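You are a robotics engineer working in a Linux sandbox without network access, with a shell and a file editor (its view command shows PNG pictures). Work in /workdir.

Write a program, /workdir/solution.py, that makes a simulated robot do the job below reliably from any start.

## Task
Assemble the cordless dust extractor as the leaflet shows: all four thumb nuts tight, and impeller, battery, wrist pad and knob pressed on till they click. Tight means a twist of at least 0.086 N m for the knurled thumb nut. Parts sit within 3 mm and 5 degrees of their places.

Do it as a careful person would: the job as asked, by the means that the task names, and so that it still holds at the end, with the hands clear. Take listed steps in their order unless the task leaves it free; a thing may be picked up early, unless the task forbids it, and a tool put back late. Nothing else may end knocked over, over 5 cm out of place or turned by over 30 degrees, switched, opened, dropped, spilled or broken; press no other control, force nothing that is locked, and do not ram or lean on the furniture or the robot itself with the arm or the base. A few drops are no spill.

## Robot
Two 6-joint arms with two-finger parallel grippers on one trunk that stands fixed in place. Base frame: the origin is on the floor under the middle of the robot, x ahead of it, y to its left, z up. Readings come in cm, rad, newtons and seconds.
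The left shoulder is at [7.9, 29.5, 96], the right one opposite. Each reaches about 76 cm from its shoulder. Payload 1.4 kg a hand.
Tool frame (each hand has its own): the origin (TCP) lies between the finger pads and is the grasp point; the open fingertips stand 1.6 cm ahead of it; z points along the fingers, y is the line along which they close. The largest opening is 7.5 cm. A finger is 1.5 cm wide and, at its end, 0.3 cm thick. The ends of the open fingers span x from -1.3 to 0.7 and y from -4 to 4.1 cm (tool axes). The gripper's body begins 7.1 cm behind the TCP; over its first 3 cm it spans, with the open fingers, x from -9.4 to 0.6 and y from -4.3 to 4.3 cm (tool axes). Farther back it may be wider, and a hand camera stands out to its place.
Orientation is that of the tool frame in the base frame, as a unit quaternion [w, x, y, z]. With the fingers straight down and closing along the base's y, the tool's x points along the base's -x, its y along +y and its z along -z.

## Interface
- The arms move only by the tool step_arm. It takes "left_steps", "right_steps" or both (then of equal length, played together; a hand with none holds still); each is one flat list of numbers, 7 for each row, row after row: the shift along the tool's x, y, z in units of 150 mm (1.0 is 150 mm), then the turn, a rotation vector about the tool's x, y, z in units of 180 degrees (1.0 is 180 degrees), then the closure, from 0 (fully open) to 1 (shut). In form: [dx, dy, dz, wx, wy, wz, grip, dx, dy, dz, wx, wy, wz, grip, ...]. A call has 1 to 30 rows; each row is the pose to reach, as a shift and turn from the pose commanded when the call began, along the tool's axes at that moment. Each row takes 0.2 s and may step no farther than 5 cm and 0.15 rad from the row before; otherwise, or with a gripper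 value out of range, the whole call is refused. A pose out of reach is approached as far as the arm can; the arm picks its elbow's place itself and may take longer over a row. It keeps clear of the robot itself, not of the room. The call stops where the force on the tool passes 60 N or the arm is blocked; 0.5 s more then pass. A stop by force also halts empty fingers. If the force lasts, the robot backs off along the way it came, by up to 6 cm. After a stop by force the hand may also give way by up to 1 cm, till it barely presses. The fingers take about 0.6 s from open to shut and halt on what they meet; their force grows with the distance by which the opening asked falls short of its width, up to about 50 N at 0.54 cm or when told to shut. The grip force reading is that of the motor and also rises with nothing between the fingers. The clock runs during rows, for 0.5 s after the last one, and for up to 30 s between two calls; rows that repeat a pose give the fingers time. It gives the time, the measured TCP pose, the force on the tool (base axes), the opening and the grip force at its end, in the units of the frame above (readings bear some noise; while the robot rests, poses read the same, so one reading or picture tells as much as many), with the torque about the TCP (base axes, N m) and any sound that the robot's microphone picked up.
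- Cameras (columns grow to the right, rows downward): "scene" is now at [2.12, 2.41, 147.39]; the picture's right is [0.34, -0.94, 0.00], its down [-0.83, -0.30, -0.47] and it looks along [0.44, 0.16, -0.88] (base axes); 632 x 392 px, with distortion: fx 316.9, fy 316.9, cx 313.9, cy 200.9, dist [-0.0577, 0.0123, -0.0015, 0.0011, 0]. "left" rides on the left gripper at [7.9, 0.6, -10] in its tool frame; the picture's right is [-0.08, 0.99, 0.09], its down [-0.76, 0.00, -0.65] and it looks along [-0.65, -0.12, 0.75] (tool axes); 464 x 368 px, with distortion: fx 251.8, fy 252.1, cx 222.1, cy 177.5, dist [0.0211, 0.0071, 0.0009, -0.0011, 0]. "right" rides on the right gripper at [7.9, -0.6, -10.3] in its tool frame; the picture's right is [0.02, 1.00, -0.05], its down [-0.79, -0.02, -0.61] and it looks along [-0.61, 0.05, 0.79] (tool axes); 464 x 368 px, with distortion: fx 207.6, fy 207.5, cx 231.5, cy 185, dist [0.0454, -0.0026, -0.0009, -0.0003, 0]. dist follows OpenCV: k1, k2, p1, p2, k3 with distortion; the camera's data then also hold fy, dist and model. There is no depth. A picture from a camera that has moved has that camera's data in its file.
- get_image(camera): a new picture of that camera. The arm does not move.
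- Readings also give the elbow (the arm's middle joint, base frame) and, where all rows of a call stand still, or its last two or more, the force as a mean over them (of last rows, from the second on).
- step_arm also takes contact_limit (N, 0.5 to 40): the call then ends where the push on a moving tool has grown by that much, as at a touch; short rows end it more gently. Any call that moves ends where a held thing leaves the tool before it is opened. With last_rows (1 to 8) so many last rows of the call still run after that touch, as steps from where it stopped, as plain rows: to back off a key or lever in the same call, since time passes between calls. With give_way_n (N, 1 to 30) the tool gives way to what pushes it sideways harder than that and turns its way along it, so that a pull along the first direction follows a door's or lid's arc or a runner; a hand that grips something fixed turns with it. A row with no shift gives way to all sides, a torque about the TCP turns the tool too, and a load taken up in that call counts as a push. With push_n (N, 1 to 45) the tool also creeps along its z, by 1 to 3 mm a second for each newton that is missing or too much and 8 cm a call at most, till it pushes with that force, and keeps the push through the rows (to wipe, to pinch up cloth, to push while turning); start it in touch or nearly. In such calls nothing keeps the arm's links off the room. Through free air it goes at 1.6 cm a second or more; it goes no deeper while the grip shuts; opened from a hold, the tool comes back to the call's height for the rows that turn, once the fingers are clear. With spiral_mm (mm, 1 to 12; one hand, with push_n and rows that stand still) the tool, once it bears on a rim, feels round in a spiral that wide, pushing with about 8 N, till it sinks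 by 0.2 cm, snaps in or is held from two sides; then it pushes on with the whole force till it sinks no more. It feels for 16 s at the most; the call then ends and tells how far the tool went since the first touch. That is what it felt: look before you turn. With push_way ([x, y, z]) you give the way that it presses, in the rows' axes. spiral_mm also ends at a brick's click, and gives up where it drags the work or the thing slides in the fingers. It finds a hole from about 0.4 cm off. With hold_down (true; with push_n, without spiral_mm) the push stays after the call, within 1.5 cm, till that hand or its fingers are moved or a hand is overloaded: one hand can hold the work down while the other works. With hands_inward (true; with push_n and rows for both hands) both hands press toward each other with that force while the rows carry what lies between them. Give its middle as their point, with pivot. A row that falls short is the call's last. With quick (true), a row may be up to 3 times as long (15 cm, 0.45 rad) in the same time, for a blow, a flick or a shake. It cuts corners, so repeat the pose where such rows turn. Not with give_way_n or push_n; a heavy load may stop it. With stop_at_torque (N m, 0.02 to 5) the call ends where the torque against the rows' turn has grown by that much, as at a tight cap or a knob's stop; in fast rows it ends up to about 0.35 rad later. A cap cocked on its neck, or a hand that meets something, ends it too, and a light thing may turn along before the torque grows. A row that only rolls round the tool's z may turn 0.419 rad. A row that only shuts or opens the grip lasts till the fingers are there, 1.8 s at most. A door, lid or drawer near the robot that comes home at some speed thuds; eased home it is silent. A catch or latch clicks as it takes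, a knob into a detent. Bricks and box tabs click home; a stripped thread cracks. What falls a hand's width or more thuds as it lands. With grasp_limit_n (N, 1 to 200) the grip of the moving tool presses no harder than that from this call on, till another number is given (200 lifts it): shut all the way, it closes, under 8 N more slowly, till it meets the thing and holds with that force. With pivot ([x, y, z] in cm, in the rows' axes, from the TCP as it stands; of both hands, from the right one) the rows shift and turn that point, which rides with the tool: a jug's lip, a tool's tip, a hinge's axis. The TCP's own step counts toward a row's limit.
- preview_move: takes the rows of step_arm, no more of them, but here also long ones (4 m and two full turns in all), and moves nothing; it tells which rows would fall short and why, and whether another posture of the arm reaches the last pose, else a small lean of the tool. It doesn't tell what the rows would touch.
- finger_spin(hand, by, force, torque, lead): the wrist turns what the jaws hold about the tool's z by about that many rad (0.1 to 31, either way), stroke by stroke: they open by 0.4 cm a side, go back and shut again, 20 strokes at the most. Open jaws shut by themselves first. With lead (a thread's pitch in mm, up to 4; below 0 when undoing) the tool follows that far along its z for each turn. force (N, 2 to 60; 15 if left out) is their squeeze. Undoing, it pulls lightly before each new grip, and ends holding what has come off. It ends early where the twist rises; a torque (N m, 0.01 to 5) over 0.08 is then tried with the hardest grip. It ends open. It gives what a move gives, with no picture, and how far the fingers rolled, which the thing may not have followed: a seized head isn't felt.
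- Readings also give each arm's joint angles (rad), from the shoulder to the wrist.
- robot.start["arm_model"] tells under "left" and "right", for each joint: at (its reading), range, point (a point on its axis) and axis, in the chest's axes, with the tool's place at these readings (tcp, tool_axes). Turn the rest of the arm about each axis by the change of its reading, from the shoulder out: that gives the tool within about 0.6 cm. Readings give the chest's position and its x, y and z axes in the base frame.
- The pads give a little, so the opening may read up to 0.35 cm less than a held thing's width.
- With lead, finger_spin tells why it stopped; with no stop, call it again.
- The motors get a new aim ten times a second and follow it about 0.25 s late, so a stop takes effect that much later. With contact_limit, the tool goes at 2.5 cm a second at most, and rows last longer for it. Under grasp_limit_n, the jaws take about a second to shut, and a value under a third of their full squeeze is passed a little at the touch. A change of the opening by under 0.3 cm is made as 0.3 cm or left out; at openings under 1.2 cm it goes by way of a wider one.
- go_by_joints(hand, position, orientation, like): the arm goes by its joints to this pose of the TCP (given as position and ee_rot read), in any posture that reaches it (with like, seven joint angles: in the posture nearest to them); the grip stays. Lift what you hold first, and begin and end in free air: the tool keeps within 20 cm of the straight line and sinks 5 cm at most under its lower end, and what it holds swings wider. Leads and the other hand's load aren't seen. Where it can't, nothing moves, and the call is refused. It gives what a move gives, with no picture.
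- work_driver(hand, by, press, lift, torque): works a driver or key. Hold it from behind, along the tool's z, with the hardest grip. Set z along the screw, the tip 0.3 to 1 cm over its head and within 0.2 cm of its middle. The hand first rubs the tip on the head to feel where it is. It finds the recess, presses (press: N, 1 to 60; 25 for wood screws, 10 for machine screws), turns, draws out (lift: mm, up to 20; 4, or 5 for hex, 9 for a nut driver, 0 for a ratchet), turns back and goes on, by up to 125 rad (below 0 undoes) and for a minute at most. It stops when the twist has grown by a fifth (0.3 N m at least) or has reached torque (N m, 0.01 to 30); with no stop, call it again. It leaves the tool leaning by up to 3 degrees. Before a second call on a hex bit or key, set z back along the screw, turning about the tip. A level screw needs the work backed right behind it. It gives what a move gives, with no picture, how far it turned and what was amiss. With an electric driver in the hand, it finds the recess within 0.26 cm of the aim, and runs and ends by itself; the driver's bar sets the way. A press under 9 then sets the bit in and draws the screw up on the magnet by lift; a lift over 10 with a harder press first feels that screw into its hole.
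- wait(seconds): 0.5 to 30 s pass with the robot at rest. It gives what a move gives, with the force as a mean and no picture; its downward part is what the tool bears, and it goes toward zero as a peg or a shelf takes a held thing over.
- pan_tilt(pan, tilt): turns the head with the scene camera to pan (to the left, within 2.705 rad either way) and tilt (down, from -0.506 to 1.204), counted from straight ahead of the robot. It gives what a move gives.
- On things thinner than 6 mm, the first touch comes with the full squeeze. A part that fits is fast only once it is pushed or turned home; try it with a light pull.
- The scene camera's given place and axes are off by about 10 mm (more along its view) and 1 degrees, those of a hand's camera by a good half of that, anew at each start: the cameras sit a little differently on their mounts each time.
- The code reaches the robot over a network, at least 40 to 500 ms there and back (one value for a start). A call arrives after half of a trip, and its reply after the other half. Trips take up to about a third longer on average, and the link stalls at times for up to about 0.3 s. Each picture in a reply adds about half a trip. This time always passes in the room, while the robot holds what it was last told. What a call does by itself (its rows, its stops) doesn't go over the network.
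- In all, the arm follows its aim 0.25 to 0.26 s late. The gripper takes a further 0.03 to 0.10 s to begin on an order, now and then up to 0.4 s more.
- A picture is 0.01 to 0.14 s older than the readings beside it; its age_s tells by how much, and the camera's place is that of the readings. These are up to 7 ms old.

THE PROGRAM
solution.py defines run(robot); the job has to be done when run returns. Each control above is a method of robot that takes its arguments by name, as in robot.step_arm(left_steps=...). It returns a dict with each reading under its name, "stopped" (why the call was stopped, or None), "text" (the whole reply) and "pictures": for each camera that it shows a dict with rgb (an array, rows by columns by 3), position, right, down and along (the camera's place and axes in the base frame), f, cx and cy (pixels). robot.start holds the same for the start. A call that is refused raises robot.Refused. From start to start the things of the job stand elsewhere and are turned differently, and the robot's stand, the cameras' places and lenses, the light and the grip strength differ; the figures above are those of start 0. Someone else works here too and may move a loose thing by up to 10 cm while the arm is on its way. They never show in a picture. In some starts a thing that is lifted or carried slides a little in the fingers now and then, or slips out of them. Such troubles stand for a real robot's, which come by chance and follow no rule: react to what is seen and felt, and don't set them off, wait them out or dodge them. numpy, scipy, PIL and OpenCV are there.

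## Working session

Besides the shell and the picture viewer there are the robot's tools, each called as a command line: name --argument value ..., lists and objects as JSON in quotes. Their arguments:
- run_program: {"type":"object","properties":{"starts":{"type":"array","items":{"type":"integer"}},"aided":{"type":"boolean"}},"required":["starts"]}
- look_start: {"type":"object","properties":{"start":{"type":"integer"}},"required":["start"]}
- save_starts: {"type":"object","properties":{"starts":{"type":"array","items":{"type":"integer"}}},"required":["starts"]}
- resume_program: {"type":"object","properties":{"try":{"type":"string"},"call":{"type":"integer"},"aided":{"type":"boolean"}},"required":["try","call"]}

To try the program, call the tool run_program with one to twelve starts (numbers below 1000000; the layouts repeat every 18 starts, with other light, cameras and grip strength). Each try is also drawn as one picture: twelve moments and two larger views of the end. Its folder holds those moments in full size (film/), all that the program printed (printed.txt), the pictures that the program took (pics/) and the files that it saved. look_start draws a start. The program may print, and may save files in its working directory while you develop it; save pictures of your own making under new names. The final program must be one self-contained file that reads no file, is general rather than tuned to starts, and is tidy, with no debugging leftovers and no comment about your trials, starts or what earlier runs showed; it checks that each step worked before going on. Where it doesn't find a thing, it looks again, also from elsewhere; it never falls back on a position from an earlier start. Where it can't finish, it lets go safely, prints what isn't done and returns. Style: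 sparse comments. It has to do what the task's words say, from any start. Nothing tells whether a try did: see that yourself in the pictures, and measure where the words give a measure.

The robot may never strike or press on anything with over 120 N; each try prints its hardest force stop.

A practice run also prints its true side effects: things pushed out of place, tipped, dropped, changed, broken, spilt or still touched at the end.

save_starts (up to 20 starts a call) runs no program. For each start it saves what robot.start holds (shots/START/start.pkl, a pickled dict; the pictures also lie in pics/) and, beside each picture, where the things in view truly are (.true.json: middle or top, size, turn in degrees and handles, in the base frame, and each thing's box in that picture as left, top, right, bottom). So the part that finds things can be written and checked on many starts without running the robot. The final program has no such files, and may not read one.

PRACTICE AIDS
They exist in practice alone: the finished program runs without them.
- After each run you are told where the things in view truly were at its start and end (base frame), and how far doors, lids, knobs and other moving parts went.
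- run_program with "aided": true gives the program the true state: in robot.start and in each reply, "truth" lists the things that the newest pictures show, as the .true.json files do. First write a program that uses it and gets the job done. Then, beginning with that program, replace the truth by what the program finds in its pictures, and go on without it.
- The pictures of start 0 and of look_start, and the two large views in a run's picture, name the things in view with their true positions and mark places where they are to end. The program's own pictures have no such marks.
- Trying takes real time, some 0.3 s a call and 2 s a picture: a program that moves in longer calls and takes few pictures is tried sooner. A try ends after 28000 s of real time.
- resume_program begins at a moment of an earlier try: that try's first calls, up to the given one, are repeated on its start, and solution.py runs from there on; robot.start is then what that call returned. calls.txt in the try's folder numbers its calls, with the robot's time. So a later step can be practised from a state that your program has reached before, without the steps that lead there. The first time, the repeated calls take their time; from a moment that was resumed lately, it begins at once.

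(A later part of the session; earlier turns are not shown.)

```bash
cd /workdir && ls && wc -l src/*.py dev/*.py && cat dev/build.sh
```

```text
dev
pics
runs
shots
solution.py
src
start0
v
   100 src/a_geom.py
   274 src/b_vision.py
   167 src/c_parts.py
   148 src/d_kin.py
   187 src/e_arm.py
   154 src/f_room.py
   292 src/g_eyes.py
   223 src/h_hands.py
   328 src/i_job.py
    14 src/z_main.py
    94 dev/base0.py
    56 dev/common.py
    50 dev/dry.py
    39 dev/e1.py
    28 dev/e2.py
     9 dev/e3.py
    23 dev/e4.py
    14 dev/e5.py
    16 dev/ev_small.py
    20 dev/full.py
    53 dev/hooks.py
    17 dev/kin_check.py
    43 dev/shapes.py
    20 dev/sheet.py
     7 dev/sub.py
   109 dev/tools.py
  2485 total
#!/bin/bash
# usage: build.sh [experiment.py]   (dev build)   |  build.sh final
cd /workdir
if [ "$1" = final ]; then cat src/[a-z]_*.py | grep -v '#dev$' > solution.py
else cat src/[a-z]_*.py dev/hooks.py "$@" > solution.py; fi
python3 -c "exec(open('/workdir/solution.py').read())" && wc -l solution.py
```

```bash
cd /workdir && cat src/a_geom.py src/c_parts.py src/d_kin.py
```

```text
"""Assembles the cordless dust extractor. Lengths are in cm, poses are 4x4 matrices."""
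import contextlib
import copy
import dataclasses
import functools
import itertools

import cv2
import numpy as np
from scipy.spatial import ConvexHull

DEG = np.pi / 180
UP = np.array([0.0, 0.0, 1.0])
norm = np.linalg.norm


# ---------------------------------------------------------------- geometry

def rot(vector):
    return cv2.Rodrigues(np.asarray(vector, float))[0]


def rotvec(R):
    v = np.array([R[2, 1] - R[1, 2], R[0, 2] - R[2, 0], R[1, 0] - R[0, 1]]) / 2
    return v if v @ v < 1e-8 and np.trace(R) > 0 else cv2.Rodrigues(R)[0].ravel()


def rot_z(angle):
    return rot([0, 0, angle])


def pose(R=None, p=(0, 0, 0)):
    T = np.eye(4)
    if R is not None:
        T[:3, :3] = R
    T[:3, 3] = p
    return T


def shift(x=0.0, y=0.0, z=0.0):
    return pose(p=(x, y, z))


def spin(angle):
    return pose(rot_z(angle))


def inv(T):
    return pose(T[:3, :3].T, -T[:3, :3].T @ T[:3, 3])


def apply(T, points):
    return np.asarray(points, float) @ T[:3, :3].T + T[:3, 3]


def nudge(T, step):
    """T shifted by step[:3] and turned about its own origin by step[3:], in the outer axes."""
    return pose(rot(step[3:]) @ T[:3, :3], T[:3, 3] + step[:3])


def gap(A, B):
    """The step that nudges B onto A."""
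    return np.concatenate([A[:3, 3] - B[:3, 3], rotvec(A[:3, :3] @ B[:3, :3].T)])


def yaw_of(T):
    return np.arctan2(T[1, 0] - T[0, 1], T[0, 0] + T[1, 1])


def tilt_of(T):
    return np.arccos(np.clip(T[2, 2], -1, 1))


def wrap(angle, period=2 * np.pi):
    return (angle + period / 2) % period - period / 2


def unit(v):
    return v / (norm(v, axis=-1, keepdims=True) + 1e-12)


def off_line(point, a, b):
    return norm(np.cross(point - a, unit(b - a)))


def from_quaternion(q):
    v = np.asarray(q[1:], float)
    return rot(unit(v) * 2 * np.arctan2(norm(v), q[0]))


def to_quaternion(R):
    v = rotvec(R)
    return [float(x) for x in (np.cos(norm(v) / 2), *(unit(v) * np.sin(norm(v) / 2)))]


def spread(xy, z, tilt, yaw):
    """Information matrix of a pose from its standard deviations (cm, degrees)."""
    return np.diag(np.array([xy, xy, z, tilt * DEG, tilt * DEG, yaw * DEG]) ** -2.0)


# ---------------------------------------------------------------- the parts, each with its origin under its middle

FAN, BAY, SHAFT = (0.0, 2.6), (-2.0, -6.2), (4.6, -6.2)
DECK, PLATE, STUD_TOP, SHAFT_TOP = 1.4, 1.9, 5.95, 2.6
HOLES = [(x, y) for x in (-3.575, 3.575) for y in (-3.575, 3.575)]
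STUDS = [(FAN[0] + x, FAN[1] + y) for x, y in HOLES]


def chassis_shape():
    plate = [oblong(half, half, z, FAN) for half, z in ((5.45, DECK), (5.45, 1.76), (5.33, PLATE))]
    shape = [block(6.7, 9.2, DECK - 0.01, DECK, "light", corner=0.8, step=0.35),
             block(6.6, 9.1, 0, DECK - 0.1, corner=0.8, step=1), Solid(np.vstack(plate), "dark", step=0.3)]
    for s in (1, -1):
        shape += [block(0.15, 2.2, DECK, 2.5, "dark", (BAY[0] + 3.65 * s, BAY[1])),
                  block(0.5, 0.3, DECK, DECK + 0.02, "brass", (-4.5, BAY[1] + 0.8 * s), marking=True)]
        shape += [block(1.2, 0.15, DECK, 2.5, "dark", (BAY[0] + 2.6 * s, BAY[1] + 2.05 * t)) for t in (1, -1)]
    return shape + [drum(0.2, PLATE, STUD_TOP, at=at, n=6) for at in STUDS] + [drum(0.3, DECK, SHAFT_TOP, at=SHAFT, n=6)]


@functools.lru_cache(64)
def finger_shape(width):
    cuts = [[(x, y + width / 2, z) for x in xs for y in ys] for z, xs, ys in (
        (1.37, (-0.61, 0.64), (0, 0.276)), (-1.34, (-2.88, 0.65), (0.068, 0.758)), (-5.3, (-6.95, 0.666), (0.483, 2.41)))]
    shape = []
    for s in (1, -1):
        tip, knuckle, root = np.array(cuts) * [1, s, 1]
        shape += [Solid([*tip, *knuckle], "dark", step=0.15),
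                  Solid([*knuckle, *root], "dark", keep=lambda x, y, z: (x > 0) & (z > -4.5) | (z > -2), step=0.15)]
    return shape + [block(5.2, 5.5, -10, -5.3, at=(-4.4, 0), step=5)]


def four_sides(half, length, thickness):
    """Half sizes and middles of the four sides of a square."""
    return [((thickness, length)[::s], (half * t, 0)[::s]) for s in (1, -1) for t in (1, -1)]


def frame_shape():
    shape = [block(4, 4, 0, 2.5, "dark", corner=0.48, marking=True, step=0.25), drum(1.57, 0, 0.3),
             spot(3.76, 2.5, "mirror", n=64, step=0.4), spot(3.76, 0.01, "light", n=64, step=0.4),
             turned([(1.18, 0.75), (1.18, 1.56), (1.09, 1.65)], "orange")]
    for k in range(16):
        u = ring(1, 0, n=16)[[k - 1, k], :2]
        wall = np.vstack([u * 3.83, u * np.minimum(3.95 / abs(u).max(1), 5.4)[:, None]])
        shape.append(Solid([(*xy, z) for xy in wall for z in (0, 2.48)], step=3))
    return shape + [spot(0.24, 2.5, "dark", at) for at in HOLES]


def impeller_shape():
    blade = [(1.6, -0.58, 0.45), (1.6, 0.285, 1.63), *np.linspace((3.6, -0.3, 0.07), (3.6, 0.415, 1.6), 4)]
    blade = [(r * np.cos(a), r * np.sin(a), z + d) for r, a, z in blade for d in (-0.04, 0.04)]
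    return [turned([(1.6, 0), (1.6, 1.74), (1.35, 1.94)], "teal"), drum(0.99, 1.94, 3.15, "teal", n=16),
            *(Solid(apply(spin(k * 2 * np.pi / 7), blade), "teal", step=0.25) for k in range(7))]


def nut_shape():
    return [drum(0.48, 0, 0.36, "brass", step=0.1), drum(0.87, 0.36, 1.28, "brass", keep=lambda x, y, z: z < 1.25, step=0.1),
            drum(0.84, 1.27, 1.28, "mirror"), spot(0.21, 1.28, "dark", n=32), spot(0.21, 0.01, "dark", n=24)]


def battery_shape():
    levels = [(3.4 - d, 1.81 - d, 0.49 - d, h) for d, z in ((0.42, 0), (0.12, 0.12), (0, 0.42)) for h in (z, 1.9 - z)]
    return [rounded(levels, "blue"), patch(2.5, 1.31, 1.9, "light")]


def pad_shape():
    cushion = [(4.01, 2.39, 1.2, 2.27), (4.01, 2.39, 1.2, 2.85), (3.92, 2.29, 1.2, 3), (3.66, 2.02, 1.2, 3.3), (2.6, 1.3, 1, 3.5)]
    return [block(4.15, 2.54, 0, 2.27, "light", corner=0.4), rounded(cushion, "pink")]


def hood_shape():
    return [block(5.8, 5.8, 0, 8.4, "white", corner=0.5, marking=True, step=0.3), patch(5.5, 5.5, 8.4, "dark", corner=0.2, step=0.3),
            *(block(*half, 0, 8.38, at=at, step=1) for half, at in four_sides(5.66, 5.58, 0.12)),
            *(block(*half, 6.76, 7.23, "pink", at, marking=True, step=0.5) for half, at in four_sides(5.8, 5.2, 0.005))]


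def filter_shape():
    return [block(5.4, 5.4, 0, 0.9, "sky", corner=0.35, step=0.3), block(0.4, 2, 0.9, 2.1, "sky", marking=True),
            block(0.35, 1.9, 0.9, 2.05, step=1), *(patch(2.3, 5, 0.9, "paper", (x, 0), step=0.35) for x in (2.7, -2.7))]


def grille_shape():
    def off_spokes(x, y, z):
        return np.minimum(abs(x), abs(y)) > 0.45
    rings = ((5, "dark"), (4.63, "light"), (4.31, "dark"), (3.18, "light"), (2.86, "dark"))
    return [block(5.8, 5.8, 0.74, 0.75, "mirror", corner=0.5, step=0.3), drum(1.16, 0.75, 2.03),
            *(patch(half, half, 0.75, paint, keep=off_spokes, step=0.7) for half, paint in rings)]


@dataclasses.dataclass(eq=False)
class Kind:
    """size: half length, half width, height, corner radius. fold: how many ways round it fits.
    The fingers hold it across width, their tips at floor, at one of holds (x, y, yaw)."""
    name: str
    shape: list
    size: tuple
    fold: int = 24
    width: float = 0.0
    floor: float = 0.0
    squeeze: float = 30.0
    holds: tuple = tuple((0, 0, k * 15 * DEG) for k in range(24))
    boxes: tuple = ()
    count: int = 1

    @property
    def small(self):
        return self.size[0] < 2

    @property
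    def opening(self):
        return self.width + 1.4

    @property
    def headroom(self):
        return self.size[2] - self.floor + 1.5

    def fills(self, width):
        return max(self.width - 0.45, 0.08) < width < self.width + 0.3


ACROSS = ((0, 0, 0), (0, 0, np.pi))
CHASSIS = Kind("chassis", chassis_shape(), (6.7, 9.2, 6, 0.8), 1, boxes=(
    ((0, 0), (6.7, 9.2, DECK, 0.8)), (FAN, (5.45, 5.45, PLATE, 0)), (SHAFT, (0.4, 0.4, SHAFT_TOP, 0.4)),
    *((at, (0.2, 0.2, STUD_TOP, 0.2)) for at in STUDS)))
DAMPER = Kind("damper", [turned([(0.6, 0.03), (0.7, 0.13), (0.7, 0.9), (0.6, 1)], "orange"), spot(0.23, 0.97, "dark", n=32)],
              (0.7, 0.7, 1, 0.7), width=1.4, squeeze=15, count=4)
NUT = Kind("thumb nut", nut_shape(), (0.88, 0.88, 1.3, 0.88), width=1.75, squeeze=20, count=4)
KNOB = Kind("knob", [turned([(1.09, 0), (1.08, 1.36), (0.96, 1.48)], "dark"), spot(0.76, 1.48, "light", n=32)],
            (1.1, 1.1, 1.5, 1.1), width=2.15)
FRAME = Kind("fan frame", frame_shape(), (4, 4, 2.5, 0.5), 4, width=2.36, floor=0.45)
IMPELLER = Kind("impeller", impeller_shape(), (3.6, 3.6, 3.2, 3.6), width=2.0, floor=2.1, squeeze=45,
                boxes=(((0, 0), (3.6, 3.6, 1.7, 3.6)), ((0, 0), (1.3, 1.3, 3.2, 1.3))))
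BATTERY = Kind("battery", battery_shape(), (3.45, 1.85, 1.9, 0.5), 2, width=3.7, floor=0.6, holds=ACROSS)
PAD = Kind("wrist pad", pad_shape(), (4.15, 2.55, 3.5, 0.4), 2, width=5.1, floor=0.9, holds=ACROSS)
HOOD = Kind("hood", hood_shape(), (5.8, 5.8, 8.4, 0.5), 4, width=0.3, floor=6.7, squeeze=45,
            holds=tuple((*apply(spin(k * np.pi / 2), (x, 5.65, 0))[:2], k * np.pi / 2 + yaw)
                        for k in range(4) for x, yaw in ((0, 0), (0, np.pi), (-2.5, 0), (2.5, np.pi))),
            boxes=tuple((at, (*half, 8.4, 0)) for half, at in four_sides(5.65, 5.8, 0.15)))
FILTER = Kind("filter", filter_shape(), (5.4, 5.4, 2.2, 0.3), 2, width=0.8, floor=1.1,
              holds=((0, 0, np.pi / 2), (0, 0, -np.pi / 2)), boxes=(((0, 0), (5.4, 5.4, 0.9, 0.3)), ((0, 0), (0.4, 2, 2.2, 0))))
GRILLE = Kind("grille", grille_shape(), (5.8, 5.8, 2.1, 0.5), 4, width=2.3, floor=0.9,
              boxes=(((0, 0), (5.8, 5.8, 0.75, 0.5)), ((0, 0), (1.2, 1.2, 2.1, 1.2))))
PEGS = [(-3.3, -17.5), *((-9.8, 12.8 + 4.57 * k) for k in range(4)), *((-9.4, -12.65 - 5.03 * k) for k in range(4))]
BOARD = Kind("board", [patch(14.36, 38.88, 0.9, "blue", step=0.5)], (14.5, 39, 0.9, 0), 2, boxes=(
    ((0, 0), (14.5, 39, 0.9, 0)), ((-1.3, 17), (1.3, 1.3, 1.3, 1.3)), *((at, (0.25, 0.25, 1.7, 0.25)) for at in PEGS)))


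@dataclasses.dataclass(eq=False)
class Thing:
    """T is where it lies, as seen from eye. Held, it has the pose grip in the tool; fitted, seat on the chassis."""
    kind: Kind
    T: np.ndarray
    eye: np.ndarray = None
    grip: np.ndarray = None
    seat: np.ndarray = None
    tries: int = 0
    turned: float = 0.0
    drag: float = 0.15

    @property
    def body(self):
        return self.kind.shape, self.T

    @property
    def middle(self):
        return apply(self.T, [0, 0, self.kind.size[2] / 2])


# ---------------------------------------------------------------- kinematics

JOINT_LOW = np.array([-2.583, -1.536, 0.36, -1.536, 0.035, -2.059])
JOINT_HIGH = np.array([3.019, 2.059, 3.054, 1.536, 3.107, 2.059])
JOINT_SQUARE = np.array([0, 0, 1, 1, 1, 0]) * np.pi / 2
LINKS = np.array([[2, 0, 0], [0, 0, 26.4], [24.5, 0, 6], [0, 0, -7.4], [0, 0, 0], [-4.4, 0, -16.63]])
FINGERS_DOWN = np.diag([-1.0, 1.0, -1.0])


def shoulder(side):
    return np.array([6.0, 30.0 * side, 96.0])


def heading(side, point):
    return np.arctan2(*(point - shoulder(side))[1::-1])


def chain(side, q):
    """The tool's pose, and a point on and the direction of each joint's axis. side is 1 for the left arm."""
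    own_axes = np.array([[0, 0, -side], [0, 1, 0], [0, 1, 0], [0, 1, 0], [side, 0, 0], [0, 0, side]], float)
    R, p, points, axes = np.eye(3), shoulder(side), [], []
    for axis, angle, link in zip(own_axes, q - JOINT_SQUARE, LINKS):
        points.append(p)
        axes.append(R @ axis)
        R = R @ rot(axis * angle)
        p = p + R @ link
    return pose(R @ FINGERS_DOWN, p), np.array(points), np.array(axes)


def forward(side, q):
    return chain(side, q)[0]


def jacobian(side, q, point=None):
    T, points, axes = chain(side, q)
    return np.c_[np.cross(axes, (T[:3, 3] if point is None else point) - points), axes].T


def inverse(side, T, margin=0.0):
    """Joint angles for a tool pose, or None where a joint would come within margin of its end."""
    M = T[:3, :3] @ FINGERS_DOWN
    wrist = T[:3, 3] - M @ LINKS[5] - shoulder(side)
    swing = np.arctan2(wrist[1], wrist[0])
    M = rot_z(-swing) @ M
    pitch, sway, roll = np.arctan2(M[0, 2], M[2, 2]), -np.arcsin(np.clip(M[1, 2], -1, 1)), np.arctan2(M[1, 0], M[1, 1])
    out = np.hypot(*wrist[:2]) - LINKS[0, 0] - LINKS[3, 2] * np.sin(pitch)
    up = wrist[2] - LINKS[3, 2] * np.cos(pitch)
    upper, fore = norm(LINKS[1]), norm(LINKS[2])
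    bend = (out * out + up * up - upper ** 2 - fore ** 2) / (2 * upper * fore)
    if abs(bend) > 1:
        return None
    bend = np.arccos(bend)
    lift = np.arctan2(out, up) - np.arctan2(fore * np.sin(bend), upper + fore * np.cos(bend))
    elbow = bend + np.arctan2(LINKS[2, 2], LINKS[2, 0])
    q = np.array([-side * swing, lift, elbow, pitch - lift - elbow + np.pi, side * sway + np.pi / 2, side * roll])
    return q if (q > JOINT_LOW + margin).all() and (q < JOINT_HIGH - margin).all() else None


def read_joints(hand, side, reply):
    """The joint angles of a reply, made finer by its tool pose."""
    q = np.delete(np.asarray(reply[hand + "_joint angles"], float), 2)
    told = pose(from_quaternion(reply[hand + "_ee_rot"]), reply[hand + "_position"])
    weight = np.repeat([1 / 0.012, 1 / 0.0007], 3)
    A = np.vstack([jacobian(side, q) * weight[:, None], np.eye(6) / 0.00033])
    return q + np.linalg.lstsq(A, np.r_[gap(told, forward(side, q)) * weight, np.zeros(6)], rcond=None)[0]


class Calibration:
    """How an arm truly stands for its readings: its mount, joint zeros, sag, and the camera's mount."""

    USUAL = np.r_[0, 0, 0, 0, -0.01, 0, np.zeros(6), 0, 0.0012, 0.0005, 0.008, 0.015, 0.005, np.zeros(6)]
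    SPREAD = np.r_[1.3, 1.3, 1.3, 0.007, 0.009, 0.015, 0.015, 0.02, 0.015, 0.04, 0.035, 0.04,
                   1e-4, 0.001, 0.001, 0.004, 0.01, 0.005, [0.6] * 3, [0.008] * 3]
    UNSTEADY = np.array([1.5, 0.9, 0.8, 1.5, 1.8, 1.8]) * 1e-3

    def __init__(self, side, mount):
        self.side, self.told_mount = side, mount
        self.x, self.cov = self.USUAL.copy(), np.diag(self.SPREAD ** 2)
        self.sightings, self.finger_fits = [], []

    @property
    def mount(self):
        return nudge(self.told_mount, self.x[18:])

    def weight(self, q):
        """The torque of the arm's own weight about each joint (N m)."""
        T, points, axes = chain(self.side, q)
        middles = np.vstack([(points[1:5] + points[2:]) / 2, apply(T, [-4, 0, -11])])
        masses = np.triu(np.tile([1.47, 0.98, 0.47, 0.4, 0.7], (6, 1)), -1)
        lever = masses @ middles - masses.sum(1)[:, None] * points
        return 0.0981 * (lever[:, 0] * axes[:, 1] - lever[:, 1] * axes[:, 0])

    def tool(self, q):
        base = nudge(shift(*shoulder(self.side)), self.x[:6]) @ shift(*-shoulder(self.side))
        return base @ forward(self.side, q + self.x[6:12] + self.x[12:18] * self.weight(q))

    def joints(self, T, margin=0.0, rounds=2):
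        """The readings at which the tool truly has the pose T, or None."""
        base = nudge(shift(*shoulder(self.side)), self.x[:6]) @ shift(*-shoulder(self.side))
        true = inverse(self.side, inv(base) @ T, -0.11)
        if true is None:
            return None
        q = true - self.x[6:12]
        for _ in range(rounds):
            q = true - self.x[6:12] - self.x[12:18] * self.weight(q)
        return q if (q > JOINT_LOW + margin).all() and (q < JOINT_HIGH - margin).all() else None

    def effect(self, q, point):
        """How a thing that the camera sees at point seems to move with each parameter."""
        def about(origin):
            return np.block([[np.eye(3), np.cross(point - origin, np.eye(3))], [np.zeros((3, 3)), np.eye(3)]])
        T, J = self.tool(q), jacobian(self.side, q, point)
        camera = about((T @ self.mount)[:3, 3]) @ np.kron(np.eye(2), T[:3, :3])
        return np.hstack([about(shoulder(self.side)), J, J * self.weight(q), camera])

    def wobble(self, q, point):
        J = jacobian(self.side, q, point) * self.UNSTEADY
        return J @ J.T + np.diag([0.02 ** 2] * 3 + [0.001 ** 2] * 3)

    def doubt(self, q, point):
        """Covariance of where a thing at point is seen from these readings."""
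        A = self.effect(q, point)
        return A @ self.cov @ A.T + self.wobble(q, point)

    def add(self, q, view, fit, known):
        """Notes that a thing whose pose is known was seen as fit."""
        cov = np.linalg.inv(fit.info / 4 + spread(3, 3, 20, 20)) + self.wobble(q, known[:3, 3])
        self.sightings.append((q, inv(view.T) @ fit.T, np.linalg.inv(cov), known))

    def solve(self, rounds=3):
        for step in range(rounds):
            H = np.diag(self.SPREAD ** -2.0)
            g = H @ (self.USUAL - self.x)
            for q, seen, info, known in self.sightings:
                T = self.tool(q) @ self.mount @ seen
                A, miss = self.effect(q, T[:3, 3]), gap(known, T)
                trust = 1 / (1 + miss @ info @ miss / 30) if step else 1
                H += trust * A.T @ info @ A
                g += trust * A.T @ info @ miss
            for seen, info in self.finger_fits:
                T, A = self.mount @ seen, np.eye(6)
                A[:3, 3:] = np.cross(T[:3, 3] - self.mount[:3, 3], np.eye(3))
                H[18:, 18:] += A.T @ info @ A
                g[18:] += A.T @ info @ gap(np.eye(4), T)
            self.cov = np.linalg.inv(H)
            self.x = self.x + self.cov @ g
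```

```bash
cd /workdir && cat src/e_arm.py src/f_room.py
```

```text
# ---------------------------------------------------------------- one arm

class Trouble(Exception):
    """A step did not go as planned."""


class Arm:
    """Drives an arm by its joints, allowing for their friction and play. q is where the links stand."""

    PLAY = np.array([2.6, 1.0, 0.3, 0.8, 1.8, 2.0]) * 1e-3
    DRAG = np.array([8, 30, 15, 17, 18, 20]) * 1e-3
    STIFFNESS = np.array([80, 80, 80, 10, 10, 10.0])

    def __init__(self, robot, hand):
        self.robot, self.hand, self.side = robot, hand, 1 if hand == "left" else -1
        self.motor = read_joints(hand, self.side, robot.start)
        self.q, self.aim = self.motor.copy(), self.motor.copy()
        self.trail = np.outer([0, 1, -1], self.DRAG)
        self.stick = self.trail.copy()
        self.width = self.opening = robot.start[hand + "_grip_width"]
        camera = View(robot.start["pictures"].get(hand) or robot.get_image(camera=hand)["pictures"][hand]).given
        self.cal = Calibration(self.side, inv(forward(self.side, self.q)) @ camera)
        self.held, self.heard, self.adrift = None, "", False

    @property
    def tool(self):
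        return self.cal.tool(self.q)

    @property
    def clicked(self):
        return max(self.heard.rfind("snap"), self.heard.rfind("click")) > self.heard.rfind("pop")

    def read(self, reply):
        self.reply = reply  #dev
        self.motor = read_joints(self.hand, self.side, reply)
        self.q = np.clip(self.q, self.motor - self.PLAY, self.motor + self.PLAY)
        self.width = reply[self.hand + "_grip_width"]
        self.twist = reply[self.hand + "_wrist_torque"][2]
        self.heard += str(reply.get("heard", ""))
        why = reply["stopped"] or next((key for key in reply if "out of reach" in key), None)
        dev_reply(self, reply)  #dev
        if why:
            self.aim, self.adrift = self.motor.copy(), True
            raise Trouble(why)

    def resync(self):
        """After a stop, gives the robot an outright pose again for later rows to count from."""
        T = forward(self.side, self.motor)
        with contextlib.suppress(self.robot.Refused):
            reply = self.robot.go_by_joints(hand=self.hand, position=T[:3, 3].tolist(), orientation=to_quaternion(T[:3, :3]),
                                            like=np.insert(self.motor, 2, 0).tolist())
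            self.aim, self.adrift = self.motor.copy(), False
            self.read(reply)

    def play(self, aims, opening=None, **options):
        """Sends the motors through these aims."""
        self.opening = self.opening if opening is None else opening
        rows, last = [], self.aim
        for aim in aims:
            step = gap(forward(self.side, aim), forward(self.side, last))
            parts = int(max(norm(step[:3]) / 4.5, norm(step[3:]) / 0.14)) + 1
            rows += [last + (aim - last) * (k + 1) / parts for k in range(parts)]
            last = aim
        for first in range(0, len(rows), 30):
            origin, steps = inv(forward(self.side, self.aim)), []
            for self.aim in rows[first:first + 30]:
                T = origin @ forward(self.side, self.aim)
                steps += [*T[:3, 3] / 15, *rotvec(T[:3, :3]) / np.pi, np.clip(1 - self.opening / 7.5, 0, 1)]
            self.read(self.robot.step_arm(**{self.hand + "_steps": [float(x) for x in steps]}, **options))

    def ease(self, aim):
        """Nears an aim ever more slowly, so that the motors do not overshoot it."""
        self.play([aim + (self.aim - aim) * left for left in (0.5, 0.25, 0.11, 0.04, 0)])

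    def follow(self, path, opening=None, extra=0.0):
        """Leads the links along a path of joint angles, each motor aiming ahead by its friction."""
        aims, way, turn, last = [], np.zeros(6, int), self.q.copy(), self.q.copy()
        for q in path:
            now = np.where(abs(q - last) > 0.0006, np.sign(q - last), way).astype(int)
            turn = np.where(now != way, last, turn)
            way, last = now, np.where((q - last) * now > 0, q, last)
            aims.append(q + way * self.PLAY + self.trail[way, range(6)])
        before = self.motor
        self.play(np.array(aims) + extra, opening)
        ran = (abs(last - turn) > 0.02) & (abs(self.motor - before) > 0.008)
        if not np.any(extra):
            self.q = np.where(ran, self.motor - way * self.PLAY, self.q)
            lag = way * np.clip(way * (self.aim - self.motor), 0.4 * self.DRAG, 1.8 * self.DRAG)
            self.trail[way, range(6)] += 0.5 * ran * (lag - self.trail[way, range(6)])

    def sweep(self, q0, q1, pace=4.0):
        """Rows of an even joint move in steps of up to pace cm, easing off at the end."""
        poses = [forward(self.side, q0 + (q1 - q0) * k / 6) for k in range(7)]
        steps = np.array([gap(a, b) for a, b in zip(poses[1:], poses)])
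        n = int(6 * max(norm(steps[:, :3], axis=1).max(), norm(steps[:, 3:], axis=1).max() * 31) / pace) + 1
        return [q0 + (q1 - q0) * k / n for k in (*range(1, n), n - 0.4, n - 0.1, n)]

    def line(self, T, pace=2.0):
        """Rows of a straight move of the tool, as far as it can go."""
        start, path = self.tool, []
        step = gap(T, start)
        n = int(max(norm(step[:3]), 31 * norm(step[3:])) / pace) + 1
        for k in (*range(1, n), n - 0.4, n - 0.1, n):
            q = self.cal.joints(nudge(start, step * k / n), 0.02)
            if q is None:
                break
            path.append(q)
        return path or [self.q]

    def glide(self, T, opening=None, pace=2.0):
        self.follow(self.line(T, pace), opening)

    def rise(self, height, opening=None, pace=2.0):
        self.glide(shift(z=height) @ self.tool, opening, pace)

    def grip(self, opening, squeeze=200):
        self.play([self.motor] * (3 if opening else 7), opening, grasp_limit_n=float(squeeze))

    def landing(self, goal, point):
        """For a tool point that is to land as at goal by a dip of the shoulder alone:
        the miss as things stand, and the joint steps that mend it."""
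        tool = self.tool
        here = apply(tool, point)
        error = np.r_[apply(goal, point) - here, gap(goal, tool)[3:]]
        J = jacobian(self.side, self.q, apply(forward(self.side, self.q), point))
        weight = np.array([100, 100, 100, 50, 50, 150])
        steps = np.linalg.lstsq(np.vstack([J * weight[:, None], np.diag([100, 0, 1e5, 20, 20, 20])]),
                                np.r_[error * weight, np.zeros(6)], rcond=None)[0]
        return error - J[:, 1] * error[2] / J[2, 1], steps

    def trim(self, goal, point, tolerance):
        """Mends the landing with the joints that move in fine steps."""
        for _ in range(6):
            miss, steps = self.landing(goal, point)
            say("   trim", showgap(miss), steps * 1e3)  #dev
            way = (np.sign(steps) * (abs(steps) > [0.0012, 9, 9, tolerance / 40, tolerance / 30, 0.005])).astype(int)
            if not way.any() or norm(miss[:2]) < tolerance and abs(miss[5]) < 0.007:
                return
            wanted = np.where(way, self.q + steps + way * self.PLAY, self.motor)
            self.ease(wanted + self.stick[way, range(6)])
            lead = way * (self.stick[way, range(6)] + 0.6 * (wanted - self.motor))
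            self.stick[way, range(6)] = way * np.clip(lead, 0.4 * self.DRAG, 1.8 * self.DRAG)

    def bearing(self, force, point):
        """How far ahead the motors must aim for a tool point to bear with this force."""
        J = jacobian(self.side, self.q, apply(forward(self.side, self.q), point))
        return J[:3].T @ force / 100 / self.STIFFNESS

    def dip(self, goal, point, force=0.0):
        """Lowers the shoulder alone till the tool point is at its goal, and bears on it."""
        step = self.landing(goal, point)[1][1] + self.bearing(-force * UP, point)[1]
        aims = np.tile(self.motor, (5, 1))
        aims[:, 1] = self.q[1] + self.PLAY[1] + self.trail[1, 1] + step * np.array([0.25, 0.5, 0.75, 1, 1])
        self.play(aims)

    def lower(self, T, point):
        self.follow(self.line(T, 0.4), extra=self.bearing(-2 * UP, point))

    def look(self):
        reply = self.robot.get_image(camera=self.hand)
        view = View(reply["pictures"][self.hand])
        view.q, view.width = self.q.copy(), self.width
        self.place(view)  #dev
        dev_view(self, view, reply)  #dev
        return self.place(view)

    def place(self, view):
        view.tool = self.cal.tool(view.q)
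        view.T = view.tool @ self.cal.mount
        view.fingers = (finger_shape(round(view.width, 2)), view.tool)
        return view

    def learn_fingers(self, view):
        """Notes where the camera sees its own fingers."""
        camera, view.T = view.T, self.cal.mount
        shape, prior = view.fingers[0], spread(0.8, 0.8, 1, 1)
        if self.cal.finger_fits:
            fit = Fit(view, shape, np.eye(4), prior)
        else:
            fit = search(view, shape, [shift(z=z) for z in (-0.7, 0, 0.7)], prior, radius=30, reaches=(10, 7, 4, 3, 2))
        if fit and fit.share > 0.5:
            cov = np.linalg.inv(fit.info / 10 + prior) + np.linalg.inv(spread(0.03, 0.03, 0.3, 0.3))
            self.cal.finger_fits.append((inv(view.T) @ fit.T, np.linalg.inv(cov)))
        view.T = camera
        return fit


# ---------------------------------------------------------------- the room: what is where, and ways through it

SHELF = (16.5, 58, 7.5, 0)
TIPS = np.array([0, 0, 1.4])
PITCHES = np.arange(-35, 36, 5) * DEG


def grip_pose(point, yaw, pitch):
    """The tool pose with the fingertips down at point, the fingers pointing outward by pitch."""
    depth = max(0.6 * np.sin(pitch), -0.4 * np.sin(pitch)) + 0.45 * np.cos(pitch)
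    return pose(rot_z(yaw) @ rot([0, -pitch, 0]) @ FINGERS_DOWN, point + depth * UP) @ shift(z=-1.15)


def lattice(*ranges):
    return np.array(list(itertools.product(*(np.linspace(*r) for r in ranges))))


@functools.lru_cache(64)
def finger_points(opening):
    rows = [(x, s * (opening / 2 + np.interp(z, (-5.3, -1.3, 1.6), (2.4, 0.76, 0.3)) * out), z)
            for z in np.linspace(1.6, -5.3, 10) for x in np.linspace(0.64, z - 1.9, round(4.5 - z))
            for s in (1, -1) for out in (0, 1)]
    return np.array(rows)


# Balls (x, y, z, radius) that fill the gripper's body and its camera.
HAND = np.vstack([lattice((-8.4, -0.2, 5), (-4.2, 4.2, 5), (-6.6, -9.5, 2), (1.5, 1.5, 1)),
                  [(8.5, 0, -10.8, 3.2), (4, 0, -12.5, 2.5), (-4.4, 0, -13, 4), (-4.4, 0, -17, 4.5)]])


def packed(boxes):
    """Boxes, given as pairs of a pose and a size as in Kind, made ready for box_distances."""
    return np.array([inv(T) for T, _ in boxes]), np.array([size for _, size in boxes], float)


def box_distances(boxes, points):
    frames, sizes = boxes
    local = points @ frames[:, :3, :3].transpose(0, 2, 1) + frames[:, None, :3, 3]
    inner = abs(local[..., :2]) - (sizes[:, None, :2] - sizes[:, None, 3:])
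    side = norm(np.maximum(inner, 0), axis=2) + np.minimum(inner.max(2), 0) - sizes[:, 3:]
    up = abs(local[..., 2] - sizes[:, 2:3] / 2) - sizes[:, 2:3] / 2
    return np.hypot(np.maximum(side, 0), np.maximum(up, 0)) + np.minimum(np.maximum(side, up), 0)


class Room:
    def __init__(self, robot):
        self.robot = robot
        self.arms = [Arm(robot, "left"), Arm(robot, "right")]
        self.things, self.board, self.chassis, self.active = [], None, None, None
        self.last_seen = {}

    @property
    def level(self):
        return self.board.T[2, 3] + BOARD.size[2]

    def boxes(self, *skip):
        """The table, the board and what lies on them."""
        boxes = [(shift(z=self.board.T[2, 3] - 20), (200, 200, 20, 0))]
        for thing in (self.board, *self.things):
            if thing not in skip and thing.grip is None:
                boxes += [(thing.T @ shift(*at), size) for at, size in thing.kind.boxes or [((0, 0), thing.kind.size)]]
        return boxes

    def obstacles(self, arm, *skip):
        leaflet = self.board.T @ shift(x=17.5) @ pose(rot([0, 33 * DEG, 0])) @ shift(x=10), (10, 24, 32, 0)
        shelf = shift(*arm.cal.x[:3] + 78.5 * UP), SHELF
        other_hand = self.rest(-arm.side) @ shift(z=-30), (11, 7, 32, 0)
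        return packed([*self.boxes(*skip), leaflet, shelf, other_hand])

    @staticmethod
    def clearance(arm, q, opening, boxes, landing=False):
        """Room left round the arm and its load. When landing, what lies lower than the fingertips is no matter to them."""
        T, joints = arm.cal.tool(q), chain(arm.side, q)[1]
        balls = np.vstack([apply(T, HAND[:, :3]), np.linspace(joints[2], joints[3], 6)])
        room = (box_distances(boxes, balls) - np.r_[HAND[:, 3], [5] * 6]).min()
        points = apply(T, finger_points(round(opening, 1)))
        if landing:
            lowest = points[points[:, 2].argmin()]
            high = boxes[0][:, 2, :3] @ lowest + boxes[0][:, 2, 3] + 0.25 < boxes[1][:, 2]
            boxes = boxes[0][high], boxes[1][high]
        elif arm.held:
            hx, hy, height, _ = arm.held.kind.size
            n = int(hx) + 2
            points = np.vstack([points, apply(T @ arm.held.grip, lattice((-hx, hx, n), (-hy, hy, n), (0, height, 2)))])
        return box_distances(boxes, points).min(initial=room)

    def strain(self, arm, T, opening, boxes, rise, care=1.0):
        """How awkward it is to land the tool at T from rise above it; inf where it cannot be done."""
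        q = arm.cal.joints(T, 0.08 * care)
        high = q is not None and arm.cal.joints(shift(z=rise) @ T, 0.055 * care)
        if q is None or high is None:
            return np.inf
        room = min(self.clearance(arm, at, opening, boxes, True) for at in (q, high))
        slack = min(0.4, (q - JOINT_LOW).min(), (JOINT_HIGH - q).min())
        return 1 / min(room, 1.2) + 0.1 / slack + 0.15 * q[5] ** 2 if room > 0.15 * care ** 2 else np.inf

    def lifted(self, arm, q, height):
        """Joint angles near q with the tool at least this high over the board."""
        T = arm.cal.tool(q)
        out = unit((T[:3, 3] - shoulder(arm.side)) * [1, 1, 0])
        for away, pitch in ((0, 0), (0, 0.15), (-3, 0.1), (3, 0.3), (0, 0.45), (6, 0.6), (9, 0.8)):
            step = np.r_[away * out + max(0, self.level + height - T[2, 3]) * UP, pitch * np.cross(out, UP)]
            raised = arm.cal.joints(nudge(T, step), 0.05)
            if raised is not None:
                return raised
        return q

    def travel(self, arm, T, opening=None):
        """Moves the tool to T through free air."""
        if arm is not self.active:
            self.park()
            self.active = arm
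        if arm.adrift:
            arm.resync()
        goal, boxes = arm.cal.joints(T, 0.02), self.obstacles(arm)
        if goal is None:
            raise Trouble("the place is out of reach")
        wide = arm.width if opening is None else max(arm.width, opening)
        ends = [(arm.cal.tool(q), self.clearance(arm, q, wide, boxes)) for q in (arm.q, goal)]

        def shortage(corners):
            worst = 0.0
            for q in (q for a, b in zip(corners, corners[1:]) for q in arm.sweep(a, b, 2.0)[:-2]):
                at = arm.cal.tool(q)[:3, 3]
                wanted = min(3, *(room - 0.3 + 0.2 * norm(at - end[:3, 3]) for end, room in ends))
                worst = max(worst, wanted - self.clearance(arm, q, wide, boxes))
            return worst

        hub = arm.cal.joints(grip_pose(np.array([33, 18 * arm.side, self.level + 19]), -0.4 * arm.side, 0.3))
        routes = [[self.lifted(arm, arm.q, h), *via, self.lifted(arm, goal, h)]
                  for h, via in ((0, ()), (9, ()), (13, ()), (17, ()), (22, ()), (15, [hub]), (22, [hub]))]
        best = np.inf, None
        for route in routes:
            corners = [arm.q, *route, goal]
            best = min(best, (shortage(corners), corners), key=lambda option: option[0])
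            if best[0] == 0:
                break
        short, corners = best
        say("travel", arm.hand, show(T), "short", short, "ends", ends[0][1], ends[1][1])  #dev
        if short > 2:
            raise Trouble("there is no free way")
        legs = [arm.sweep(a, b) for a, b in zip(corners, corners[1:]) if abs(a - b).max() > 0.002]
        arm.follow([q for leg in legs for q in leg] or [goal], opening)

    @staticmethod
    def rest(side):
        return grip_pose(np.array([26, 48 * side, 96]), 0.6 * side, 0.1)

    def park(self):
        if self.active:
            self.travel(self.active, self.rest(self.active.side))
            self.active = None
```

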